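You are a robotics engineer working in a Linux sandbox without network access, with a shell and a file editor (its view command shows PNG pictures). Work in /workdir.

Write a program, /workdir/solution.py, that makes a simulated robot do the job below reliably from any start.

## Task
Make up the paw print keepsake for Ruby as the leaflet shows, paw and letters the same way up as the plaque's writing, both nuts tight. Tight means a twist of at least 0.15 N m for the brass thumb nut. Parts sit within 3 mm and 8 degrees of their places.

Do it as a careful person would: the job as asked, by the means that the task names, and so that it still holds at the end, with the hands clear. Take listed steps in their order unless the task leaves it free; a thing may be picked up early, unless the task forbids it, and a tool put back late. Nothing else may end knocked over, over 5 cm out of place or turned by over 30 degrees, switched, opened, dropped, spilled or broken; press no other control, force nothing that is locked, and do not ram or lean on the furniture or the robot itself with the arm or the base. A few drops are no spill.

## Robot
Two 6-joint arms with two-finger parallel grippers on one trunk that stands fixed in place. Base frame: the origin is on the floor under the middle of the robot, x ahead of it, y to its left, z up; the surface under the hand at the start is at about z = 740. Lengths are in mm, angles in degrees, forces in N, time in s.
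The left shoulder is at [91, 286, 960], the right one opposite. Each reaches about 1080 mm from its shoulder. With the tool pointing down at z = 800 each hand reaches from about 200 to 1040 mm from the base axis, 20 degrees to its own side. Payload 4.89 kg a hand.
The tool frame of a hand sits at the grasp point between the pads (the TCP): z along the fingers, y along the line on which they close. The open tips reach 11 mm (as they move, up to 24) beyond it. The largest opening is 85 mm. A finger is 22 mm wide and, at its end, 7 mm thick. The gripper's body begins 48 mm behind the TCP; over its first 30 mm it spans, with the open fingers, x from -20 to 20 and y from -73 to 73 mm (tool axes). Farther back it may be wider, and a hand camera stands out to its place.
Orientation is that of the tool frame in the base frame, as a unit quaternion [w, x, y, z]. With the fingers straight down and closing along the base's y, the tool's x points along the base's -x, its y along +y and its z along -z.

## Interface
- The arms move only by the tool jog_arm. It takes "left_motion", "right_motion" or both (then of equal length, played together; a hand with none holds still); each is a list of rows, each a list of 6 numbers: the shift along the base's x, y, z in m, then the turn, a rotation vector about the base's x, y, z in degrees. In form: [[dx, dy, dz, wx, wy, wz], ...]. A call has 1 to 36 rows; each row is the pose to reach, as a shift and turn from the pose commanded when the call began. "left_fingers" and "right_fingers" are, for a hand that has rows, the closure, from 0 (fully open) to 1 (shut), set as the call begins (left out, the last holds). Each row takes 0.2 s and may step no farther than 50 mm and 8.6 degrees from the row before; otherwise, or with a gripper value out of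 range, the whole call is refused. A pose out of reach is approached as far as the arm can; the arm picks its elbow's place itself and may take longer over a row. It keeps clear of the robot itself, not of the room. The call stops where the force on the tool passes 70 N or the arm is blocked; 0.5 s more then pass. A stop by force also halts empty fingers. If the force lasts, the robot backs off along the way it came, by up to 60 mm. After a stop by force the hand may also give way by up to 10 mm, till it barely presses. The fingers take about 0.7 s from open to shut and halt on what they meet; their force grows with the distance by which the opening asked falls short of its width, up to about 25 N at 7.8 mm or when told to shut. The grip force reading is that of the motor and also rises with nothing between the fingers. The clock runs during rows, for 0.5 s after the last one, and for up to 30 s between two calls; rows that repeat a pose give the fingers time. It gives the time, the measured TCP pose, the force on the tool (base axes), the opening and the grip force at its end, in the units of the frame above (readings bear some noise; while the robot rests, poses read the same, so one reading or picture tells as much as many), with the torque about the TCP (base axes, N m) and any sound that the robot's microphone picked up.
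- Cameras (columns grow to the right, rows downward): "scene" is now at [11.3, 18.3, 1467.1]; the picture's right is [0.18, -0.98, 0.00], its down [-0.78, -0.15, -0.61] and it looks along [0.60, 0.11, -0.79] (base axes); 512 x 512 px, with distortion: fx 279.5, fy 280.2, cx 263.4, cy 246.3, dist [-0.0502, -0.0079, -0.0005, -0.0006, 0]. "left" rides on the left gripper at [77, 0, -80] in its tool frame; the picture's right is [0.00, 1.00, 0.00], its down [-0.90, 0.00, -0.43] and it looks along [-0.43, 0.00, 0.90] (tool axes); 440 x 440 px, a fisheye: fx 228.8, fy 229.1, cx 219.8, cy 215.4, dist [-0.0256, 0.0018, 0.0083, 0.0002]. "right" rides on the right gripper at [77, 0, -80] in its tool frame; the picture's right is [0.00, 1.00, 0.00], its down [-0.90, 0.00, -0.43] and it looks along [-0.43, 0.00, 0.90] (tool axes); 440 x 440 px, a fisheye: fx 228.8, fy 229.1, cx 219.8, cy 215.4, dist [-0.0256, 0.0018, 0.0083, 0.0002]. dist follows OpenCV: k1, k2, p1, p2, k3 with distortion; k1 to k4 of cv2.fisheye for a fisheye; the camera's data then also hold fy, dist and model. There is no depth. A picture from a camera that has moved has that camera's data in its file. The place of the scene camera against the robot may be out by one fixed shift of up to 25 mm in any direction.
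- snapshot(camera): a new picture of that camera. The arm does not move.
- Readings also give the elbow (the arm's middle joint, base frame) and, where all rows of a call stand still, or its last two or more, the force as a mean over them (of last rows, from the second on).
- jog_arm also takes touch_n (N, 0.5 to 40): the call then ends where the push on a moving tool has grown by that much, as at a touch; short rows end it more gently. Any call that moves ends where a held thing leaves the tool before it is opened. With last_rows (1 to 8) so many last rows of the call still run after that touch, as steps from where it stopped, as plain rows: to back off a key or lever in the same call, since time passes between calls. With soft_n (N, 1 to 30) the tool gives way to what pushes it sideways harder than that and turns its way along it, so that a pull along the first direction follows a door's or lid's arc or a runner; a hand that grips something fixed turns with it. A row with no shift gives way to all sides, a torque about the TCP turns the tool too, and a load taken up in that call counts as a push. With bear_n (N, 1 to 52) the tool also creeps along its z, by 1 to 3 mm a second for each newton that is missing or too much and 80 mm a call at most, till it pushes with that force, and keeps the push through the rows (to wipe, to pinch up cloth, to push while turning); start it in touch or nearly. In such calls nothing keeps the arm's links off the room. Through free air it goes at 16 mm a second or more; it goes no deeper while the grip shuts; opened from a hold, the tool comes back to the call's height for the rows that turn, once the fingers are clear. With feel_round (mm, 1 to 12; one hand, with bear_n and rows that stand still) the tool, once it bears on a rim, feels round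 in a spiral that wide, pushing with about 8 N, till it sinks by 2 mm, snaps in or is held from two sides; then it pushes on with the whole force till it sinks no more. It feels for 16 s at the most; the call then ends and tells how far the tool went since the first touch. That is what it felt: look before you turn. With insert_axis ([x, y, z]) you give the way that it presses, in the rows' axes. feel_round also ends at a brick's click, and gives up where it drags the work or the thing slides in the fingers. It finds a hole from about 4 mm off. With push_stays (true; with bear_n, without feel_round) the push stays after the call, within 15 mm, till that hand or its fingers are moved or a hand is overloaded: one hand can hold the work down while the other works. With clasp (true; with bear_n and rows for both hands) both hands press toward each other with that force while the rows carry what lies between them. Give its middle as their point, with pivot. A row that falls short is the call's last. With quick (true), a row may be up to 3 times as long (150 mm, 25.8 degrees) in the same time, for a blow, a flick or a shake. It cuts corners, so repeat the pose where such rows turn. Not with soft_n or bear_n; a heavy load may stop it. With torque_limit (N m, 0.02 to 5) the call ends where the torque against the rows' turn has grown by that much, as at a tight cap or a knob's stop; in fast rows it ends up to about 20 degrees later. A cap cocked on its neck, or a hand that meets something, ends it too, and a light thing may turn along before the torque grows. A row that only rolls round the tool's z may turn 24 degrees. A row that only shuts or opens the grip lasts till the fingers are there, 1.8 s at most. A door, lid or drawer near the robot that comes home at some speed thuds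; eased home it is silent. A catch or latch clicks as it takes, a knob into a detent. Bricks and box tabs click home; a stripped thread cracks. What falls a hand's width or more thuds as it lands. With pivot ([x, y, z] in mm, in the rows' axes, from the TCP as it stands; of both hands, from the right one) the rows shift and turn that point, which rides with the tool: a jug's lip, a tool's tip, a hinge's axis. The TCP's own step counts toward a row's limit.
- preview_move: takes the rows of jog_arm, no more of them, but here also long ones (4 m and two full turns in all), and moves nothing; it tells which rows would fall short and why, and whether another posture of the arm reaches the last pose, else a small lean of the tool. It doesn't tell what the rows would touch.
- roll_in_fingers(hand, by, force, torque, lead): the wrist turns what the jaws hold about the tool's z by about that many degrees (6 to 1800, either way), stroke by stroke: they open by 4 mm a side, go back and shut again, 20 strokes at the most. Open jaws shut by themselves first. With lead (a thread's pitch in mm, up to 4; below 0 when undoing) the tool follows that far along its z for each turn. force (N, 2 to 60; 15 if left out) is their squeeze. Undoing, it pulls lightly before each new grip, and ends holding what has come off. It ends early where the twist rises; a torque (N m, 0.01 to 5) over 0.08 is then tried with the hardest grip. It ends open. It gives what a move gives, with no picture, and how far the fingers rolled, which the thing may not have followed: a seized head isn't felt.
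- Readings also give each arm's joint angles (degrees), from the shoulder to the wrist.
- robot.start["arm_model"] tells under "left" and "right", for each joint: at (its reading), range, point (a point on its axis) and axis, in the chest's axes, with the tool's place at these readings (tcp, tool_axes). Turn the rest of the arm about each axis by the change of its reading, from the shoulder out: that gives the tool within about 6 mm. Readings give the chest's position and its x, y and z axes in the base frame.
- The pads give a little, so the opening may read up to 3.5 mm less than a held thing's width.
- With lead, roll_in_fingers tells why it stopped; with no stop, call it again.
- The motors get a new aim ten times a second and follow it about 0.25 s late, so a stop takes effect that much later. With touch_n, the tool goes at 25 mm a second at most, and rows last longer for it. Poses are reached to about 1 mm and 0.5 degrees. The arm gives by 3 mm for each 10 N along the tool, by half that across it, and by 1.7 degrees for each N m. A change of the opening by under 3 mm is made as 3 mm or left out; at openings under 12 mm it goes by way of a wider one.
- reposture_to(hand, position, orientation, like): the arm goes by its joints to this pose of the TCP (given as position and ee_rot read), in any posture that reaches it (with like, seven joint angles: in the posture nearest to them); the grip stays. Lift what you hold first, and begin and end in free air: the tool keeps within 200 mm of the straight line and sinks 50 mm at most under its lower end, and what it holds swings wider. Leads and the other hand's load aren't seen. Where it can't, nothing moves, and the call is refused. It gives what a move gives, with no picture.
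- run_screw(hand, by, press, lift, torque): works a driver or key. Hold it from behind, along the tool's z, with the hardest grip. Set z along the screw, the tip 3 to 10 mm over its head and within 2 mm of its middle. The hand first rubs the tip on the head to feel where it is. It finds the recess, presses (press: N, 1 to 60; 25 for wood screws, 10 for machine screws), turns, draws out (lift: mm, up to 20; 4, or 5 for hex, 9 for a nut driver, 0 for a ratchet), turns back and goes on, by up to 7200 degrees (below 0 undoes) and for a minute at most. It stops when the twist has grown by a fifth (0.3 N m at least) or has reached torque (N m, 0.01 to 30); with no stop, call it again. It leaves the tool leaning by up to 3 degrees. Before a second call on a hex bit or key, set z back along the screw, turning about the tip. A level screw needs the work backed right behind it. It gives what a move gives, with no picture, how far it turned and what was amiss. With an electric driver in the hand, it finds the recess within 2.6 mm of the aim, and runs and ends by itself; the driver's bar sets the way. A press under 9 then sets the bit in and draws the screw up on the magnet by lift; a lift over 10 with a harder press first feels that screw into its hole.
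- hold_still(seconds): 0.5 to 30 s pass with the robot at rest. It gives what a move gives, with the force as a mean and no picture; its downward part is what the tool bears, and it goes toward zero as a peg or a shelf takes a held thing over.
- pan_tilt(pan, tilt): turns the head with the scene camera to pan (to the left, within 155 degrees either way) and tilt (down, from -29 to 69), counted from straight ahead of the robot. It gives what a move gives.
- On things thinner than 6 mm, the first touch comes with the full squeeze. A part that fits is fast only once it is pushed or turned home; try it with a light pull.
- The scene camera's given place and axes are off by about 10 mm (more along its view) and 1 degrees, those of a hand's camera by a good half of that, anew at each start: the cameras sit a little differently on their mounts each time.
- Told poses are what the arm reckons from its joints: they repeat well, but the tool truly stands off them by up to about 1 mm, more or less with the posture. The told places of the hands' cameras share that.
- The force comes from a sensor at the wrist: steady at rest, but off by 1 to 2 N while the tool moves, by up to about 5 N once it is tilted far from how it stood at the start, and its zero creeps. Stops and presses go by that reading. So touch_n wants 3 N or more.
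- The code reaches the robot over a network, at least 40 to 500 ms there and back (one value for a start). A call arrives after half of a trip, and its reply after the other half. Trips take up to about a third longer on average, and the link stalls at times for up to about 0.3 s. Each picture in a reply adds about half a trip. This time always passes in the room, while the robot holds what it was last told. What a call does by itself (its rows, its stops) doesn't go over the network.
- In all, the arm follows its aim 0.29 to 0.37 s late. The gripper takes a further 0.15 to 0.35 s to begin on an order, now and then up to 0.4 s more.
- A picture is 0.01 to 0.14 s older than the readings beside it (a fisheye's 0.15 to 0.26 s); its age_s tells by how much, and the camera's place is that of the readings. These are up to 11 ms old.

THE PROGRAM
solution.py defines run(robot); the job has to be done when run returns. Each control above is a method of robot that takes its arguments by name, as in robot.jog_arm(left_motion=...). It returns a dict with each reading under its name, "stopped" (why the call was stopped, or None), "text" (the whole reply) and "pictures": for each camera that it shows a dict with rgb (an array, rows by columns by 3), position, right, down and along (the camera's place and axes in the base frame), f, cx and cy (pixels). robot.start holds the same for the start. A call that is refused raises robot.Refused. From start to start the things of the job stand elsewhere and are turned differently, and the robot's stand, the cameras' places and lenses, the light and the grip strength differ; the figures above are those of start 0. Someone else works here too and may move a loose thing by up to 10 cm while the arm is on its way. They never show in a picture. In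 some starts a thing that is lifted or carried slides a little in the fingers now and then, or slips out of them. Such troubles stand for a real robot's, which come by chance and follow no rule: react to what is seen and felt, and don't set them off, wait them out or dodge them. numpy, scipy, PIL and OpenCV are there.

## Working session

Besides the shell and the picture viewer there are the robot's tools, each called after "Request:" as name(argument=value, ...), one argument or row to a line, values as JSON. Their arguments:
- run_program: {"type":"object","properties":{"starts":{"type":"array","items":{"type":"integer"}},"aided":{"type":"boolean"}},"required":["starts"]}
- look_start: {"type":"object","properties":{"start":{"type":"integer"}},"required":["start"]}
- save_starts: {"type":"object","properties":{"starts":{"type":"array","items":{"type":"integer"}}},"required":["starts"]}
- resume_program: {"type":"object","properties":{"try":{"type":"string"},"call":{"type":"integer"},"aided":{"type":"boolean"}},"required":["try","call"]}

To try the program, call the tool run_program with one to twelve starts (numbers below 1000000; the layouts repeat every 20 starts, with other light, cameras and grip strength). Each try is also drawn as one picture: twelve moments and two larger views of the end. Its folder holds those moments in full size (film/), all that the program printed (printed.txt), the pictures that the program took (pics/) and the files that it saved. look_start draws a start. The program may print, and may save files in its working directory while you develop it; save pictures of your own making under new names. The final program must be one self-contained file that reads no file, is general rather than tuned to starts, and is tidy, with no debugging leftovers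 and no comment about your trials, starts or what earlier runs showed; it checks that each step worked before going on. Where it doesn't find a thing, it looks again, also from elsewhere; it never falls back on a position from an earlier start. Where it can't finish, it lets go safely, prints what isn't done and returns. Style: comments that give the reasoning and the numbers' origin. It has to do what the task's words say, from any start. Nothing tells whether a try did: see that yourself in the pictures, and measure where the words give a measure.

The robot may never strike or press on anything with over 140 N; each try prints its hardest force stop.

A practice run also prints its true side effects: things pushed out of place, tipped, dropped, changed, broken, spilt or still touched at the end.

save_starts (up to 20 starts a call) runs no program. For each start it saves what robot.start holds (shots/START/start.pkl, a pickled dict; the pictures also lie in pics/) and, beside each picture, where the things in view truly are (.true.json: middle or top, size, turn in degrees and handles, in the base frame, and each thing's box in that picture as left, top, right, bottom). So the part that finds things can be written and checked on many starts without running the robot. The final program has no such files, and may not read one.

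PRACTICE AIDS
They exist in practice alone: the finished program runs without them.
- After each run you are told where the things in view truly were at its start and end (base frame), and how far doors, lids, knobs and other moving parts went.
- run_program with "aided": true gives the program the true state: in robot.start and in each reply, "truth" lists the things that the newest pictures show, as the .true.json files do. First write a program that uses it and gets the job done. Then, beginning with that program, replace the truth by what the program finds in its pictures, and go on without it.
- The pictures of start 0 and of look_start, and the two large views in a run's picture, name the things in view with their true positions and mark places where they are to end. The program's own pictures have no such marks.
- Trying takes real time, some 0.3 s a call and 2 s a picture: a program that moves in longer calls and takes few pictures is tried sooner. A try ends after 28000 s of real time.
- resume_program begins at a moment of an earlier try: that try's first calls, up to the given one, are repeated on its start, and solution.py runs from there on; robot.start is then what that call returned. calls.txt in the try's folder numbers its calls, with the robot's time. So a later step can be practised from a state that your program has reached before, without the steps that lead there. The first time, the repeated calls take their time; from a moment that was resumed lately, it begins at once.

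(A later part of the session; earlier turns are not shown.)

Request:
run_program(
  starts=[206,208,209,210,211,212,213,214,215,216,217,218],
  aided=true,
)

```text
start 206: the program ran to its end; ended at 1278 s after 536 calls; force stops 0; side effects: none; picture: runs/030_start206/film.png
truly, at the start (base frame, mm): oak plaque middle [874.0, 54.0, 767.0], turned 155.0 degrees; paw cast middle [955.0, 420.0, 752.0], turned -90.0 degrees; red letter block middle [840.0, 320.0, 753.0], turned -82.0 degrees; yellow letter block middle [845.0, 442.0, 753.0], turned -96.0 degrees; green letter block middle [950.0, 322.0, 753.0], turned -100.0 degrees; blue letter block middle [870.0, 380.0, 753.0], turned -85.0 degrees; acrylic pane middle [957.0, -220.0, 758.0], turned -85.0 degrees; spacer sleeve middle [842.0, -135.0, 752.0], turned -85.0 degrees; spacer sleeve middle [847.0, -194.0, 752.0], turned -85.0 degrees; brass thumb nut middle [853.0, -259.0, 751.0], turned -85.0 degrees; brass thumb nut middle [858.0, -321.0, 751.0], turned -85.0 degrees; keepsake parts tray middle [895.0, -225.0, 747.0], turned -85.0 degrees
truly, at the end (base frame, mm): oak plaque middle [622.0, 82.0, 767.0], turned -94.0 degrees; paw cast middle [627.0, 147.0, 761.0], turned -94.0 degrees; red letter block middle [624.0, 93.0, 762.0], turned -94.0 degrees; yellow letter block middle [621.0, 62.0, 762.0], turned -94.0 degrees; green letter block middle [619.0, 31.0, 762.0], turned -94.0 degrees; blue letter block middle [617.0, 0.0, 762.0], turned -94.0 degrees; acrylic pane middle [623.0, 82.0, 780.0], turned -94.0 degrees; spacer sleeve middle [614.0, -32.0, 768.0], turned 90.0 degrees; spacer sleeve middle [631.0, 196.0, 768.0], turned -89.0 degrees; brass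 thumb nut middle [614.0, -32.0, 791.0], turned -120.0 degrees; brass thumb nut middle [631.0, 195.0, 791.0], turned -154.0 degrees; teal t-shirt middle [734.0, 696.0, 786.0], its own corners (two of the hem, then the upper outer ends) [[691.0, 597.0, 742.0], [710.0, 630.0, 741.0], [774.0, 599.0, 770.0], [760.0, 600.0, 744.0]], the middle of its top edge [756.0, 755.0, 819.0], 13% lying open
The right nut holds 0.19 N m.
The left nut holds 0.25 N m.
The keepsake is made up and both nuts are tight.

start 208: the program ran to its end; ended at 403 s after 186 calls; force stops 0; side effects: none; picture: runs/030_start208/film.png
truly, at the start (base frame, mm): oak plaque middle [890.0, 58.0, 767.0], turned -9.0 degrees; paw cast middle [960.0, 484.0, 752.0], turned -92.0 degrees; red letter block middle [842.0, 388.0, 753.0], turned -84.0 degrees; yellow letter block middle [851.0, 510.0, 753.0], turned -98.0 degrees; green letter block middle [952.0, 386.0, 753.0], turned -102.0 degrees; blue letter block middle [874.0, 447.0, 753.0], turned -87.0 degrees; acrylic pane middle [951.0, -194.0, 758.0], turned -97.0 degrees; spacer sleeve middle [856.0, -87.0, 752.0], turned -97.0 degrees; spacer sleeve middle [849.0, -147.0, 752.0], turned -97.0 degrees; brass thumb nut middle [841.0, -211.0, 751.0], turned -97.0 degrees; brass thumb nut middle [834.0, -273.0, 751.0], turned -97.0 degrees; keepsake parts tray middle [904.0, 446.0, 746.0], turned -92.0 degrees
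truly, at the end (base frame, mm): oak plaque middle [618.0, 132.0, 767.0], turned -90.0 degrees; paw cast middle [897.0, 426.0, 764.0], turned -87.0 degrees; red letter block middle [842.0, 388.0, 753.0], turned -84.0 degrees; yellow letter block middle [851.0, 510.0, 753.0], turned -98.0 degrees; green letter block middle [952.0, 386.0, 753.0], turned -102.0 degrees; blue letter block middle [872.0, 448.0, 753.0], turned -88.0 degrees; acrylic pane middle [951.0, -194.0, 758.0], turned -97.0 degrees; spacer sleeve middle [856.0, -87.0, 752.0], turned -97.0 degrees; spacer sleeve middle [849.0, -147.0, 752.0], turned -97.0 degrees; brass thumb nut middle [841.0, -211.0, 751.0], turned -97.0 degrees; brass thumb nut middle [834.0, -273.0, 751.0], turned -97.0 degrees; teal t-shirt middle [734.0, 746.0, 786.0], its own corners (two of the hem, then the upper outer ends) [[691.0, 647.0, 742.0], [710.0, 680.0, 741.0], [774.0, 649.0, 770.0], [760.0, 650.0, 744.0]], the middle of its top edge [756.0, 805.0, 819.0], 13% lying open
Try 1 of 10: the left hand was stopped in row 6 (left hand): the held thing left the tool; the commanded pose is now the measured one.
Try 2 of 10: the paw cast is not to be seen.
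Try 3 of 10: the paw cast is not to be seen.
Try 4 of 10: the paw cast is not to be seen.
Try 5 of 10: the paw cast is not to be seen.
Try 6 of 10: the paw cast is not to be seen.
Try 7 of 10: the paw cast is not to be seen.
Try 8 of 10: the paw cast is not to be seen.
Try 9 of 10: the paw cast is not to be seen.
Try 10 of 10: the paw cast is not to be seen.
Not finished: 10 tries at one step failed.

start 209: the program ran to its end; ended at 1276 s after 582 calls; force stops 0; side effects: none; picture: runs/030_start209/film.png
truly, at the start (base frame, mm): oak plaque middle [826.0, 123.0, 767.0], turned 37.0 degrees; paw cast middle [903.0, 423.0, 752.0], turned -88.0 degrees; red letter block middle [792.0, 319.0, 753.0], turned -80.0 degrees; yellow letter block middle [792.0, 441.0, 753.0], turned -94.0 degrees; green letter block middle [901.0, 325.0, 753.0], turned -98.0 degrees; blue letter block middle [819.0, 380.0, 753.0], turned -83.0 degrees; acrylic pane middle [919.0, -198.0, 758.0], turned -89.0 degrees; spacer sleeve middle [810.0, -105.0, 752.0], turned -89.0 degrees; spacer sleeve middle [812.0, -165.0, 752.0], turned -89.0 degrees; brass thumb nut middle [813.0, -230.0, 751.0], turned -89.0 degrees; brass thumb nut middle [815.0, -292.0, 751.0], turned -89.0 degrees; keepsake parts tray middle [857.0, -199.0, 747.0], turned -89.0 degrees
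truly, at the end (base frame, mm): oak plaque middle [589.0, 96.0, 767.0], turned -90.0 degrees; paw cast middle [589.0, 163.0, 761.0], turned -90.0 degrees; red letter block middle [590.0, 108.0, 762.0], turned -90.0 degrees; yellow letter block middle [589.0, 77.0, 762.0], turned -90.0 degrees; green letter block middle [589.0, 46.0, 762.0], turned -90.0 degrees; blue letter block middle [589.0, 15.0, 762.0], turned -90.0 degrees; acrylic pane middle [589.0, 96.0, 780.0], turned -90.0 degrees; spacer sleeve middle [589.0, 211.0, 768.0], turned -87.0 degrees; spacer sleeve middle [588.0, -17.0, 768.0], turned 92.0 degrees; brass thumb nut middle [588.0, -18.0, 791.0], turned -118.0 degrees; brass thumb nut middle [590.0, 210.0, 791.0], turned -131.0 degrees; teal t-shirt middle [684.0, 696.0, 786.0], its own corners (two of the hem, then the upper outer ends) [[641.0, 597.0, 742.0], [660.0, 630.0, 741.0], [724.0, 599.0, 770.0], [710.0, 600.0, 744.0]], the middle of its top edge [706.0, 755.0, 819.0], 13% lying open
Try 1 of 10: the paw cast slid in the fingers.
Try 1 of 10: the spacer is not where it was seen.
The right nut holds 0.24 N m.
The left nut holds 0.22 N m.
The keepsake is made up and both nuts are tight.

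start 210: the program ran to its end; ended at 1347 s after 565 calls; force stops 0; side effects: none; picture: runs/030_start210/film.png
truly, at the start (base frame, mm): oak plaque middle [857.0, 197.0, 767.0], turned 87.0 degrees; paw cast middle [905.0, 520.0, 752.0], turned -90.0 degrees; red letter block middle [790.0, 420.0, 753.0], turned -82.0 degrees; yellow letter block middle [795.0, 542.0, 753.0], turned -96.0 degrees; green letter block middle [900.0, 422.0, 753.0], turned -100.0 degrees; blue letter block middle [820.0, 480.0, 753.0], turned -85.0 degrees; acrylic pane middle [922.0, -122.0, 758.0], turned -91.0 degrees; spacer sleeve middle [816.0, -26.0, 752.0], turned -91.0 degrees; spacer sleeve middle [816.0, -86.0, 752.0], turned -91.0 degrees; brass thumb nut middle [815.0, -151.0, 751.0], turned -91.0 degrees; brass thumb nut middle [814.0, -213.0, 751.0], turned -91.0 degrees; keepsake parts tray middle [860.0, -122.0, 747.0], turned -91.0 degrees; keepsake parts tray middle [850.0, 480.0, 746.0], turned -90.0 degrees
truly, at the end (base frame, mm): oak plaque middle [589.0, 189.0, 767.0], turned -95.0 degrees; paw cast middle [596.0, 255.0, 761.0], turned -95.0 degrees; red letter block middle [591.0, 201.0, 762.0], turned -95.0 degrees; yellow letter block middle [588.0, 170.0, 762.0], turned -95.0 degrees; green letter block middle [585.0, 139.0, 762.0], turned -95.0 degrees; blue letter block middle [582.0, 108.0, 762.0], turned -95.0 degrees; acrylic pane middle [590.0, 189.0, 780.0], turned -95.0 degrees; spacer sleeve middle [578.0, 76.0, 768.0], turned 63.0 degrees; spacer sleeve middle [600.0, 303.0, 768.0], turned -97.0 degrees; brass thumb nut middle [579.0, 76.0, 791.0], turned -128.0 degrees; brass thumb nut middle [600.0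, 303.0, 791.0], turned -162.0 degrees; teal t-shirt middle [684.0, 796.0, 786.0], its own corners (two of the hem, then the upper outer ends) [[641.0, 697.0, 742.0], [660.0, 730.0, 741.0], [724.0, 699.0, 770.0], [710.0, 700.0, 744.0]], the middle of its top edge [706.0, 855.0, 819.0], 13% lying open
The right nut holds 0.23 N m.
The left nut holds 0.20 N m.
The keepsake is made up and both nuts are tight.

start 211: the program ran to its end; ended at 798 s after 413 calls; force stops 0; side effects: none; picture: runs/030_start211/film.png
truly, at the start (base frame, mm): oak plaque middle [827.0, 243.0, 767.0], turned -27.0 degrees; paw cast middle [959.0, 516.0, 752.0], turned -92.0 degrees; red letter block middle [841.0, 419.0, 753.0], turned -84.0 degrees; yellow letter block middle [850.0, 541.0, 753.0], turned -98.0 degrees; green letter block middle [951.0, 418.0, 753.0], turned -102.0 degrees; blue letter block middle [873.0, 478.0, 753.0], turned -87.0 degrees; acrylic pane middle [949.0, -86.0, 758.0], turned -89.0 degrees; spacer sleeve middle [840.0, 8.0, 752.0], turned -89.0 degrees; spacer sleeve middle [841.0, -52.0, 752.0], turned -89.0 degrees; brass thumb nut middle [842.0, -117.0, 751.0], turned -89.0 degrees; brass thumb nut middle [843.0, -179.0, 751.0], turned -89.0 degrees; keepsake parts tray middle [887.0, -86.0, 747.0], turned -89.0 degrees; keepsake parts tray middle [903.0, 477.0, 746.0], turned -92.0 degrees
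truly, at the end (base frame, mm): oak plaque middle [634.0, 202.0, 767.0], turned -90.0 degrees; paw cast middle [634.0, 268.0, 761.0], turned -90.0 degrees; red letter block middle [634.0, 215.0, 762.0], turned -91.0 degrees; yellow letter block middle [634.0, 184.0, 762.0], turned -90.0 degrees; green letter block middle [635.0, 152.0, 762.0], turned -91.0 degrees; blue letter block middle [634.0, 122.0, 762.0], turned -90.0 degrees; acrylic pane middle [949.0, -85.0, 758.0], turned -89.0 degrees; spacer sleeve middle [842.0, 9.0, 752.0], turned -89.0 degrees; spacer sleeve middle [844.0, -52.0, 752.0], turned -89.0 degrees; brass thumb nut middle [842.0, -117.0, 751.0], turned -89.0 degrees; brass thumb nut middle [843.0, -179.0, 751.0], turned -89.0 degrees; teal t-shirt middle [734.0, 796.0, 786.0], its own corners (two of the hem, then the upper outer ends) [[691.0, 697.0, 742.0], [710.0, 730.0, 741.0], [774.0, 699.0, 770.0], [760.0, 700.0, 744.0]], the middle of its top edge [756.0, 855.0, 819.0], 13% lying open
Try 1 of 10: the letter U is not where it was seen.
Try 1 of 10: the right hand was kept short of its aim.
Try 2 of 10: the right hand was kept short of its aim.
Try 3 of 10: the right hand was kept short of its aim.
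Try 4 of 10: the right hand was kept short of its aim.
Try 5 of 10: the right hand was kept short of its aim.
Try 6 of 10: the right hand was kept short of its aim.
Try 7 of 10: the right hand was kept short of its aim.
Try 8 of 10: the right hand was kept short of its aim.
Try 9 of 10: the right hand was kept short of its aim.
Try 10 of 10: the right hand was kept short of its aim.
Not finished: 10 tries at one step failed.

start 212: the program ran to its end; ended at 1586 s after 642 calls; force stops 0; side effects: none; picture: runs/030_start212/film.png
truly, at the start (base frame, mm): oak plaque middle [795.0, 66.0, 767.0], turned -152.0 degrees; paw cast middle [905.0, 420.0, 752.0], turned -90.0 degrees; red letter block middle [790.0, 320.0, 753.0], turned -82.0 degrees; yellow letter block middle [795.0, 442.0, 753.0], turned -96.0 degrees; green letter block middle [900.0, 322.0, 753.0], turned -100.0 degrees; blue letter block middle [820.0, 380.0, 753.0], turned -85.0 degrees; acrylic pane middle [903.0, -243.0, 758.0], turned -94.0 degrees; spacer sleeve middle [802.0, -141.0, 752.0], turned -94.0 degrees; spacer sleeve middle [798.0, -201.0, 752.0], turned -94.0 degrees; brass thumb nut middle [794.0, -266.0, 751.0], turned -94.0 degrees; brass thumb nut middle [790.0, -328.0, 751.0], turned -94.0 degrees; keepsake parts tray middle [841.0, -239.0, 747.0], turned -94.0 degrees
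truly, at the end (base frame, mm): oak plaque middle [557.0, 78.0, 767.0], turned -93.0 degrees; paw cast middle [561.0, 144.0, 761.0], turned -93.0 degrees; red letter block middle [559.0, 90.0, 762.0], turned -94.0 degrees; yellow letter block middle [557.0, 59.0, 762.0], turned -93.0 degrees; green letter block middle [555.0, 28.0, 762.0], turned -93.0 degrees; blue letter block middle [553.0, -3.0, 762.0], turned -93.0 degrees; acrylic pane middle [558.0, 78.0, 780.0], turned -93.0 degrees; spacer sleeve middle [551.0, -36.0, 768.0], turned 83.0 degrees; spacer sleeve middle [564.0, 192.0, 768.0], turned -116.0 degrees; brass thumb nut middle [551.0, -35.0, 791.0], turned -128.0 degrees; brass thumb nut middle [564.0, 192.0, 791.0], turned -117.0 degrees; teal t-shirt middle [684.0, 696.0, 786.0], its own corners (two of the hem, then the upper outer ends) [[641.0, 597.0, 742.0], [660.0, 630.0, 741.0], [724.0, 599.0, 770.0], [710.0, 600.0, 744.0]], the middle of its top edge [706.0, 755.0, 819.0], 13% lying open
Try 1 of 10: the paw cast is not where it was seen.
Try 1 of 10: the letter R is not where it was seen.
Try 1 of 10: the letter B is not where it was seen.
Try 2 of 10: the letter B slid in the fingers.
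Try 3 of 10: the letter B is not where it was seen.
Try 4 of 10: the letter B is not where it was seen.
Try 5 of 10: the letter B is not where it was seen.
The right nut holds 0.20 N m.
The left nut holds 0.21 N m.
The keepsake is made up and both nuts are tight.

start 213: the program ran to its end; ended at 175 s after 124 calls; force stops 0; side effects: none; picture: runs/030_start213/film.png
truly, at the start (base frame, mm): oak plaque middle [884.0, 10.0, 767.0], turned 119.0 degrees; paw cast middle [905.0, 320.0, 752.0], turned -90.0 degrees; red letter block middle [790.0, 220.0, 753.0], turned -82.0 degrees; yellow letter block middle [795.0, 342.0, 753.0], turned -96.0 degrees; green letter block middle [900.0, 222.0, 753.0], turned -100.0 degrees; blue letter block middle [820.0, 280.0, 753.0], turned -85.0 degrees; acrylic pane middle [907.0, -330.0, 758.0], turned -99.0 degrees; spacer sleeve middle [816.0, -220.0, 752.0], turned -99.0 degrees; spacer sleeve middle [807.0, -279.0, 752.0], turned -99.0 degrees; brass thumb nut middle [797.0, -344.0, 751.0], turned -99.0 degrees; brass thumb nut middle [788.0, -405.0, 751.0], turned -99.0 degrees; keepsake parts tray middle [850.0, 280.0, 746.0], turned -90.0 degrees; keepsake parts tray middle [846.0, -321.0, 747.0], turned -99.0 degrees
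truly, at the end (base frame, mm): oak plaque middle [884.0, 10.0, 767.0], turned 119.0 degrees; paw cast middle [905.0, 320.0, 752.0], turned -90.0 degrees; red letter block middle [790.0, 220.0, 753.0], turned -82.0 degrees; yellow letter block middle [795.0, 342.0, 753.0], turned -96.0 degrees; green letter block middle [900.0, 222.0, 753.0], turned -100.0 degrees; blue letter block middle [820.0, 280.0, 753.0], turned -85.0 degrees; acrylic pane middle [907.0, -330.0, 758.0], turned -99.0 degrees; spacer sleeve middle [816.0, -220.0, 752.0], turned -99.0 degrees; spacer sleeve middle [807.0, -279.0, 752.0], turned -99.0 degrees; brass thumb nut middle [797.0, -344.0, 751.0], turned -99.0 degrees; brass thumb nut middle [788.0, -405.0, 751.0], turned -99.0 degrees; teal t-shirt middle [684.0, 596.0, 786.0], its own corners (two of the hem, then the upper outer ends) [[641.0, 497.0, 742.0], [660.0, 530.0, 741.0], [724.0, 499.0, 770.0], [710.0, 500.0, 744.0]], the middle of its top edge [706.0, 655.0, 819.0], 13% lying open
Try 1 of 10: the plaque and its two trays are not to be seen.
Try 2 of 10: the plaque and its two trays are not to be seen.
Try 3 of 10: the plaque and its two trays are not to be seen.
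Try 4 of 10: the plaque and its two trays are not to be seen.
Try 5 of 10: the plaque and its two trays are not to be seen.
Try 6 of 10: the plaque and its two trays are not to be seen.
Try 7 of 10: the plaque and its two trays are not to be seen.
Try 8 of 10: the plaque and its two trays are not to be seen.
Try 9 of 10: the plaque and its two trays are not to be seen.
Try 10 of 10: the plaque and its two trays are not to be seen.
Not finished: 10 tries at one step failed.

start 214: the program ran to its end; ended at 1353 s after 588 calls; force stops 0; side effects: none; picture: runs/030_start214/film.png
truly, at the start (base frame, mm): oak plaque middle [807.0, 12.0, 767.0], turned -176.0 degrees; paw cast middle [906.0, 467.0, 752.0], turned -88.0 degrees; red letter block middle [794.0, 363.0, 753.0], turned -80.0 degrees; yellow letter block middle [795.0, 485.0, 753.0], turned -94.0 degrees; green letter block middle [904.0, 369.0, 753.0], turned -98.0 degrees; blue letter block middle [822.0, 424.0, 753.0], turned -83.0 degrees; acrylic pane middle [909.0, -223.0, 758.0], turned -88.0 degrees; spacer sleeve middle [799.0, -131.0, 752.0], turned -88.0 degrees; spacer sleeve middle [801.0, -191.0, 752.0], turned -88.0 degrees; brass thumb nut middle [803.0, -256.0, 751.0], turned -88.0 degrees; brass thumb nut middle [805.0, -318.0, 751.0], turned -88.0 degrees; teal t-shirt middle [684.0, 696.0, 786.0], its own corners (two of the hem, then the upper outer ends) [[641.0, 597.0, 742.0], [660.0, 630.0, 741.0], [724.0, 599.0, 770.0], [710.0, 600.0, 744.0]], the middle of its top edge [706.0, 755.0, 819.0], 13% lying open; keepsake parts tray middle [847.0, -225.0, 747.0], turned -88.0 degrees
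truly, at the end (base frame, mm): oak plaque middle [584.0, 100.0, 767.0], turned -87.0 degrees; paw cast middle [580.0, 166.0, 761.0], turned -86.0 degrees; red letter block middle [584.0, 112.0, 762.0], turned -86.0 degrees; yellow letter block middle [586.0, 81.0, 762.0], turned -87.0 degrees; green letter block middle [588.0, 50.0, 762.0], turned -87.0 degrees; blue letter block middle [590.0, 19.0, 762.0], turned -87.0 degrees; acrylic pane middle [585.0, 100.0, 780.0], turned -86.0 degrees; spacer sleeve middle [592.0, -13.0, 768.0], turned 96.0 degrees; spacer sleeve middle [577.0, 214.0, 768.0], turned -84.0 degrees; brass thumb nut middle [591.0, -14.0, 791.0], turned -115.0 degrees; brass thumb nut middle [578.0, 214.0, 791.0], turned -112.0 degrees; teal t-shirt middle [684.0, 696.0, 786.0], its own corners (two of the hem, then the upper outer ends) [[641.0, 597.0, 742.0], [660.0, 630.0, 741.0], [724.0, 599.0, 770.0], [710.0, 600.0, 744.0]], the middle of its top edge [706.0, 755.0, 819.0], 13% lying open
Try 1 of 10: the paw cast slid in the fingers.
Try 1 of 10: the letter Y slid in the fingers.
The right nut holds 0.19 N m.
The left nut holds 0.22 N m.
The keepsake is made up and both nuts are tight.

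start 215: the program ran to its end; ended at 1306 s after 513 calls; force stops 0; side effects: none; picture: runs/030_start215/film.png
truly, at the start (base frame, mm): oak plaque middle [831.0, 76.0, 767.0], turned 170.0 degrees; paw cast middle [905.0, 420.0, 752.0], turned -90.0 degrees; red letter block middle [790.0, 320.0, 753.0], turned -82.0 degrees; yellow letter block middle [795.0, 442.0, 753.0], turned -96.0 degrees; green letter block middle [900.0, 322.0, 753.0], turned -100.0 degrees; blue letter block middle [820.0, 380.0, 753.0], turned -85.0 degrees; acrylic pane middle [911.0, -214.0, 758.0], turned -93.0 degrees; spacer sleeve middle [809.0, -114.0, 752.0], turned -93.0 degrees; spacer sleeve middle [806.0, -174.0, 752.0], turned -93.0 degrees; brass thumb nut middle [803.0, -239.0, 751.0], turned -93.0 degrees; brass thumb nut middle [800.0, -301.0, 751.0], turned -93.0 degrees; keepsake parts tray middle [849.0, -211.0, 747.0], turned -93.0 degrees; keepsake parts tray middle [850.0, 380.0, 746.0], turned -90.0 degrees
truly, at the end (base frame, mm): oak plaque middle [560.0, 87.0, 767.0], turned -89.0 degrees; paw cast middle [558.0, 153.0, 761.0], turned -89.0 degrees; red letter block middle [560.0, 99.0, 762.0], turned -89.0 degrees; yellow letter block middle [561.0, 67.0, 762.0], turned -89.0 degrees; green letter block middle [562.0, 36.0, 762.0], turned -89.0 degrees; blue letter block middle [563.0, 6.0, 762.0], turned -89.0 degrees; acrylic pane middle [560.0, 88.0, 780.0], turned -89.0 degrees; spacer sleeve middle [564.0, -26.0, 768.0], turned 89.0 degrees; spacer sleeve middle [557.0, 202.0, 768.0], turned -91.0 degrees; brass thumb nut middle [563.0, -27.0, 791.0], turned -129.0 degrees; brass thumb nut middle [557.0, 201.0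, 791.0], turned -134.0 degrees; teal t-shirt middle [684.0, 696.0, 786.0], its own corners (two of the hem, then the upper outer ends) [[641.0, 597.0, 742.0], [660.0, 630.0, 741.0], [724.0, 599.0, 770.0], [710.0, 600.0, 744.0]], the middle of its top edge [706.0, 755.0, 819.0], 13% lying open
Try 1 of 10: the thumb nut is not where it was seen.
The right nut holds 0.19 N m.
The left nut holds 0.22 N m.
The keepsake is made up and both nuts are tight.

start 216: the program ran to its end; ended at 1389 s after 525 calls; force stops 0; side effects: none; picture: runs/030_start216/film.png
truly, at the start (base frame, mm): oak plaque middle [848.0, 94.0, 767.0], turned -51.0 degrees; paw cast middle [905.0, 420.0, 752.0], turned -90.0 degrees; red letter block middle [790.0, 320.0, 753.0], turned -82.0 degrees; yellow letter block middle [795.0, 442.0, 753.0], turned -96.0 degrees; green letter block middle [900.0, 322.0, 753.0], turned -100.0 degrees; blue letter block middle [820.0, 380.0, 753.0], turned -85.0 degrees; acrylic pane middle [903.0, -214.0, 758.0], turned -90.0 degrees; spacer sleeve middle [796.0, -119.0, 752.0], turned -90.0 degrees; spacer sleeve middle [796.0, -179.0, 752.0], turned -90.0 degrees; brass thumb nut middle [796.0, -244.0, 751.0], turned -90.0 degrees; brass thumb nut middle [796.0, -306.0, 751.0], turned -90.0 degrees; keepsake parts tray middle [841.0, -214.0, 747.0], turned -90.0 degrees; keepsake parts tray middle [850.0, 380.0, 746.0], turned -90.0 degrees
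truly, at the end (base frame, mm): oak plaque middle [581.0, 87.0, 767.0], turned -91.0 degrees; paw cast middle [582.0, 153.0, 761.0], turned -91.0 degrees; red letter block middle [582.0, 99.0, 762.0], turned -91.0 degrees; yellow letter block middle [581.0, 68.0, 762.0], turned -91.0 degrees; green letter block middle [581.0, 37.0, 762.0], turned -91.0 degrees; blue letter block middle [580.0, 6.0, 762.0], turned -91.0 degrees; acrylic pane middle [581.0, 87.0, 780.0], turned -91.0 degrees; spacer sleeve middle [579.0, -27.0, 768.0], turned 89.0 degrees; spacer sleeve middle [584.0, 201.0, 768.0], turned -90.0 degrees; brass thumb nut middle [579.0, -27.0, 791.0], turned -123.0 degrees; brass thumb nut middle [584.0, 201.0, 791.0], turned -133.0 degrees; teal t-shirt middle [684.0, 696.0, 786.0], its own corners (two of the hem, then the upper outer ends) [[641.0, 597.0, 742.0], [660.0, 630.0, 741.0], [724.0, 599.0, 770.0], [710.0, 600.0, 744.0]], the middle of its top edge [706.0, 755.0, 819.0], 13% lying open
The right nut holds 0.19 N m.
The left nut holds 0.22 N m.
The keepsake is made up and both nuts are tight.

start 217: the program ran to its end; ended at 1298 s after 581 calls; force stops 0; side effects: none; picture: runs/030_start217/film.png
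truly, at the start (base frame, mm): oak plaque middle [842.0, 153.0, 767.0], turned -162.0 degrees; paw cast middle [905.0, 420.0, 752.0], turned -90.0 degrees; red letter block middle [790.0, 320.0, 753.0], turned -82.0 degrees; yellow letter block middle [795.0, 442.0, 753.0], turned -96.0 degrees; green letter block middle [900.0, 322.0, 753.0], turned -100.0 degrees; blue letter block middle [820.0, 380.0, 753.0], turned -85.0 degrees; acrylic pane middle [921.0, -188.0, 758.0], turned -90.0 degrees; spacer sleeve middle [814.0, -93.0, 752.0], turned -90.0 degrees; spacer sleeve middle [814.0, -153.0, 752.0], turned -90.0 degrees; brass thumb nut middle [814.0, -218.0, 751.0], turned -90.0 degrees; brass thumb nut middle [814.0, -280.0, 751.0], turned -90.0 degrees; keepsake parts tray middle [859.0, -188.0, 747.0], turned -90.0 degrees; keepsake parts tray middle [850.0, 380.0, 746.0], turned -90.0 degrees
truly, at the end (base frame, mm): oak plaque middle [586.0, 98.0, 767.0], turned -93.0 degrees; paw cast middle [589.0, 164.0, 761.0], turned -92.0 degrees; red letter block middle [587.0, 110.0, 762.0], turned -93.0 degrees; yellow letter block middle [585.0, 79.0, 762.0], turned -93.0 degrees; green letter block middle [584.0, 48.0, 762.0], turned -93.0 degrees; blue letter block middle [582.0, 17.0, 762.0], turned -93.0 degrees; acrylic pane middle [586.0, 99.0, 780.0], turned -93.0 degrees; spacer sleeve middle [581.0, -16.0, 768.0], turned 87.0 degrees; spacer sleeve middle [591.0, 212.0, 768.0], turned -92.0 degrees; brass thumb nut middle [580.0, -16.0, 791.0], turned -124.0 degrees; brass thumb nut middle [591.0, 212.0, 791.0], turned -117.0 degrees; teal t-shirt middle [684.0, 696.0, 786.0], its own corners (two of the hem, then the upper outer ends)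 [[641.0, 597.0, 742.0], [660.0, 630.0, 741.0], [724.0, 599.0, 770.0], [710.0, 600.0, 744.0]], the middle of its top edge [706.0, 755.0, 819.0], 13% lying open
Try 1 of 10: the letter R is not where it was seen.
Try 1 of 10: the letter B is not where it was seen.
Try 2 of 10: the letter B is not where it was seen.
The right nut holds 0.27 N m.
The left nut holds 0.19 N m.
The keepsake is made up and both nuts are tight.

start 218: the program ran to its end; ended at 1522 s after 713 calls; force stops 0; side effects: none; picture: runs/030_start218/film.png
truly, at the start (base frame, mm): oak plaque middle [877.0, 110.0, 767.0], turned -17.0 degrees; paw cast middle [956.0, 362.0, 752.0], turned -90.0 degrees; red letter block middle [841.0, 261.0, 753.0], turned -82.0 degrees; yellow letter block middle [846.0, 383.0, 753.0], turned -96.0 degrees; green letter block middle [951.0, 264.0, 753.0], turned -100.0 degrees; blue letter block middle [871.0, 321.0, 753.0], turned -85.0 degrees; acrylic pane middle [963.0, -251.0, 758.0], turned -85.0 degrees; spacer sleeve middle [849.0, -165.0, 752.0], turned -85.0 degrees; spacer sleeve middle [854.0, -225.0, 752.0], turned -85.0 degrees; brass thumb nut middle [859.0, -290.0, 751.0], turned -85.0 degrees; brass thumb nut middle [864.0, -352.0, 751.0], turned -85.0 degrees; keepsake parts tray middle [901.0, 321.0, 746.0], turned -90.0 degrees; keepsake parts tray middle [901.0, -256.0, 747.0], turned -85.0 degrees; teal t-shirt middle [734.0, 646.0, 786.0], its own corners (two of the hem, then the upper outer ends) [[691.0, 547.0, 742.0], [710.0, 580.0, 741.0], [774.0, 549.0, 770.0], [760.0, 550.0, 744.0]], the middle of its top edge [756.0, 705.0, 819.0], 13% lying open
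truly, at the end (base frame, mm): oak plaque middle [628.0, 40.0, 767.0], turned -89.0 degrees; paw cast middle [628.0, 105.0, 761.0], turned -89.0 degrees; red letter block middle [629.0, 51.0, 762.0], turned -89.0 degrees; yellow letter block middle [629.0, 20.0, 762.0], turned -89.0 degrees; green letter block middle [630.0, -11.0, 762.0], turned -89.0 degrees; blue letter block middle [630.0, -42.0, 762.0], turned -89.0 degrees; acrylic pane middle [628.0, 40.0, 780.0], turned -89.0 degrees; spacer sleeve middle [631.0, -74.0, 768.0], turned 96.0 degrees; spacer sleeve middle [626.0, 154.0, 768.0], turned -84.0 degrees; brass thumb nut middle [630.0, -74.0, 791.0], turned -112.0 degrees; brass thumb nut middle [626.0, 154.0, 791.0], turned -174.0 degrees; teal t-shirt middle [734.0, 646.0, 786.0], its own corners (two of the hem, then the upper outer ends) [[691.0, 547.0, 742.0], [710.0, 580.0, 741.0], [774.0, 549.0, 770.0], [760.0, 550.0, 744.0]], the middle of its top edge [756.0, 705.0, 819.0], 13% lying open
Try 1 of 10: the letter R slid in the fingers.
Try 2 of 10: the letter R slid in the fingers.
Try 3 of 10: the letter R slid in the fingers.
Try 4 of 10: the letter R slid in the fingers.
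Try 5 of 10: the letter R slid in the fingers.
Try 6 of 10: the letter R slid in the fingers.
Try 7 of 10: the letter R slid in the fingers.
The right nut holds 0.24 N m.
The left nut holds 0.26 N m.
The keepsake is made up and both nuts are tight.
```

```bash
cd /workdir; echo 208; sed -n '/find paw/,/Try 2/p' runs/030_start208/dbg.txt | cut -c1-160 | head -8; echo 211; grep -E "short|located sp|find sp" runs/030_start211/dbg.txt | grep -v PRINT | head -8 | cut -c1-210; echo 218; grep -E "located R|gripped|hover|follow R" runs/030_start218/dbg.txt | sed -n 4,22p | cut -c1-140; echo 212; grep -E "find (B|R|paw)|located (B|R|paw)" runs/030_start212/dbg.txt | cut -c1-140;  echo 217; grep -E "find (B|R)|located (B|R)" runs/030_start217/dbg.txt | cut -c1-140; ls runs/030_start213/pics | head
```

```text
208
[105 #14 c43] find paw [array([961.7 , 483.77, 761.  , -92.41])]
[114 #16 c49] located paw [961.75 483.63 760.92 -92.14] 0.85 -92.41 0
[124 #17 c54] gripped [-0.67  0.13 -0.76] 0.7 [  0.19   0.26 -12.47  -0.55   0.    -0.05] 56.0
[131 #17 c56] STOP jog_arm stopped in row 6 (left hand): the held thing left the tool; the commanded pose is now the measured one
[131 #17 c56] PRINT Try 1 of 10: the left hand was stopped in row 6 (left hand): the held thing left the tool; the commanded pose is now the measured one.
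[138 #18 c60] find paw []
[142 #19 c62] find paw []
[147 #20 c64] find paw []
211
[358 #57 c199] find spacer [array([840.92, -52.92, 760.  ,   0.  ]), array([840.1 ,   7.06, 760.  ,   0.  ])]
[366 #59 c205] located spacer [841.06 -52.61 760.44   0.  ] 1.0 90.0 0
[382 #60 c212] short right 21 aim [635.1  315.6  829.63  89.45   0.23  -0.02] pose [648.56 288.22 829.27  89.27   0.32  -0.16] [41.9, 81.7, 0.0, 1.2, 83.2, 89.8, -47.4] t: 382.4|left_position: [450.8, 560.5, 10
[403 #61 c221] find spacer [array([840.51, -52.33, 760.  ,   0.  ]), array([840.38,   7.44, 760.  ,   0.  ])]
[411 #63 c227] located spacer [840.3    7.24 760.73   0.  ] 1.0 90.0 0
[427 #64 c234] short right 19 aim [635.03 315.44 830.02  89.85  -0.09  -0.13] pose [656.18 280.58 830.04  90.16  -0.    -0.16] [41.3, 81.5, 0.0, 1.4, 83.2, 90.1, -48.8] t: 427.1|left_position: [450.9, 560.5, 10
[448 #65 c243] find spacer [array([840.41, -52.4 , 760.  ,   0.  ]), array([840.37,   7.55, 760.  ,   0.  ])]
[455 #67 c249] located spacer [840.55 -52.32 760.42   0.  ] 1.0 90.0 0
218
[138 #24 c80] located R [841.9  261.89 763.71 -80.79] 0.98 -80.42 0
[147 #25 c85] gripped [ 0.5  -0.2   1.39] 1.0 [ -0.11   0.27 -13.73   1.19   0.23   0.24] 24.2
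[153 #26 c88] follow R 0.97
[153 #26 c88] hover [-1.67  0.   -0.01 -0.35 -0.    0.  ] 24.2
[178 #29 c103] located R [842.98 261.45 764.71 -80.47] 0.88 -80.86 0
[186 #30 c108] gripped [0.16 0.26 0.59] 1.0 [ -0.65   0.3  -14.2    0.41  -0.05   0.03] 24.2
[193 #31 c111] follow R 1.0
[193 #31 c111] hover [-0.   -0.03  0.   -0.12  0.    0.  ] 24.2
[195 #32 c113] follow R 0.98
[195 #32 c113] hover [-0.9  -0.08 -0.    0.03 -0.   -0.  ] 24.2
[221 #35 c128] located R [843.16 261.22 764.19 -80.29] 0.98 -79.63 0
[230 #36 c133] gripped [0.59 0.06 0.79] 1.0 [ -0.2    0.3  -13.97   0.74   0.14   0.02] 24.2
[236 #37 c136] follow R 0.92
[236 #37 c136] hover [-2.48 -0.06 -0.01  0.21  0.   -0.  ] 24.2
[261 #40 c151] located R [843.92 261.1  764.05 -79.88] 1.0 -78.25 0
[270 #41 c156] gripped [ 0.32 -0.15  0.7 ] 1.0 [  0.79   0.29 -13.96   0.32   0.17   0.3 ] 24.2
[276 #42 c159] follow R 0.97
[276 #42 c159] hover [-1.65 -0.06 -0.01  0.54  0.   -0.  ] 24.2
[301 #45 c174] located R [843.83 261.93 764.42 -79.04] 0.66 -79.59 0
212
[101 #14 c43] find paw [array([902.94, 420.63, 761.  , -89.38])]
[110 #16 c49] located paw [904.2  420.16 761.17 -89.77] 0.6 -89.38 0
[115 #17 c52] find paw [array([902.88, 421.21, 761.  , -89.58])]
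[124 #19 c58] located paw [904.09 420.11 760.86 -89.98] 0.66 -89.58 0
[168 #24 c79] find R [array([788.72, 319.4 , 763.5 , -81.36])]
[176 #26 c85] located R [788.61 319.91 763.79 -81.36] 0.56 -81.36 0
[182 #27 c88] find R [array([789.08, 319.74, 763.5 , -80.97])]
[190 #29 c94] located R [788.78 319.86 764.07 -81.4 ] 0.66 -80.97 0
[288 #41 c144] find B [array([898.75, 322.5 , 763.5 , -98.66])]
[297 #43 c150] located B [898.69 321.79 763.97 -99.65] 0.59 -98.66 0
[302 #44 c153] find B [array([898.88, 322.75, 763.5 , -98.99])]
[310 #46 c159] located B [898.72 321.88 764.   -99.43] 0.71 -98.99 0
[352 #49 c176] find B [array([898.39, 322.62, 763.5 , -98.46])]
[360 #51 c182] located B [898.45 322.13 763.32 -98.72] 0.44 -98.46 0
[366 #52 c185] find B [array([898.76, 322.79, 763.5 , -98.11])]
[374 #54 c191] located B [898.67 322.11 764.17 -99.71] 0.47 -98.11 0
[379 #55 c194] find B [array([899.  , 323.41, 763.5 , -99.7 ])]
[388 #57 c200] located B [898.72 322.16 763.53 -99.43] 0.42 -99.7 0
[393 #58 c203] find B [array([898.64, 322.86, 763.5 , -98.38])]
[401 #60 c209] located B [898.77 322.17 763.76 -98.84] 0.8 -98.38 0
217
[137 #21 c75] find R [array([789.14, 320.85, 763.5 , -81.21])]
[144 #23 c81] located R [790.45 320.28 763.24 -82.52] 0.53 -81.21 0
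[148 #24 c84] find R [array([788.97, 320.51, 763.5 , -81.64])]
[154 #26 c90] located R [790.25 319.99 763.3  -82.02] 0.69 -81.64 0
[237 #38 c140] find B [array([ 899.33,  321.87,  763.5 , -100.8 ])]
[243 #40 c146] located B [ 900.31  321.76  763.22 -100.17] 0.52 -100.8 0
[247 #41 c149] find B [array([899.04, 321.74, 763.5 , -99.8 ])]
[254 #43 c155] located B [ 900.47  321.94  763.4  -100.66] 0.5 -99.8 0
[258 #44 c158] find B [array([ 899.48,  321.96,  763.5 , -100.55])]
[264 #46 c164] located B [ 900.22  322.01  763.84 -100.75] 0.74 -100.55 0
000_left.json
000_left.png
000_right.json
000_right.png
000_scene.json
000_scene.png
001_left.json
001_left.png
002_right.json
002_right.png
```

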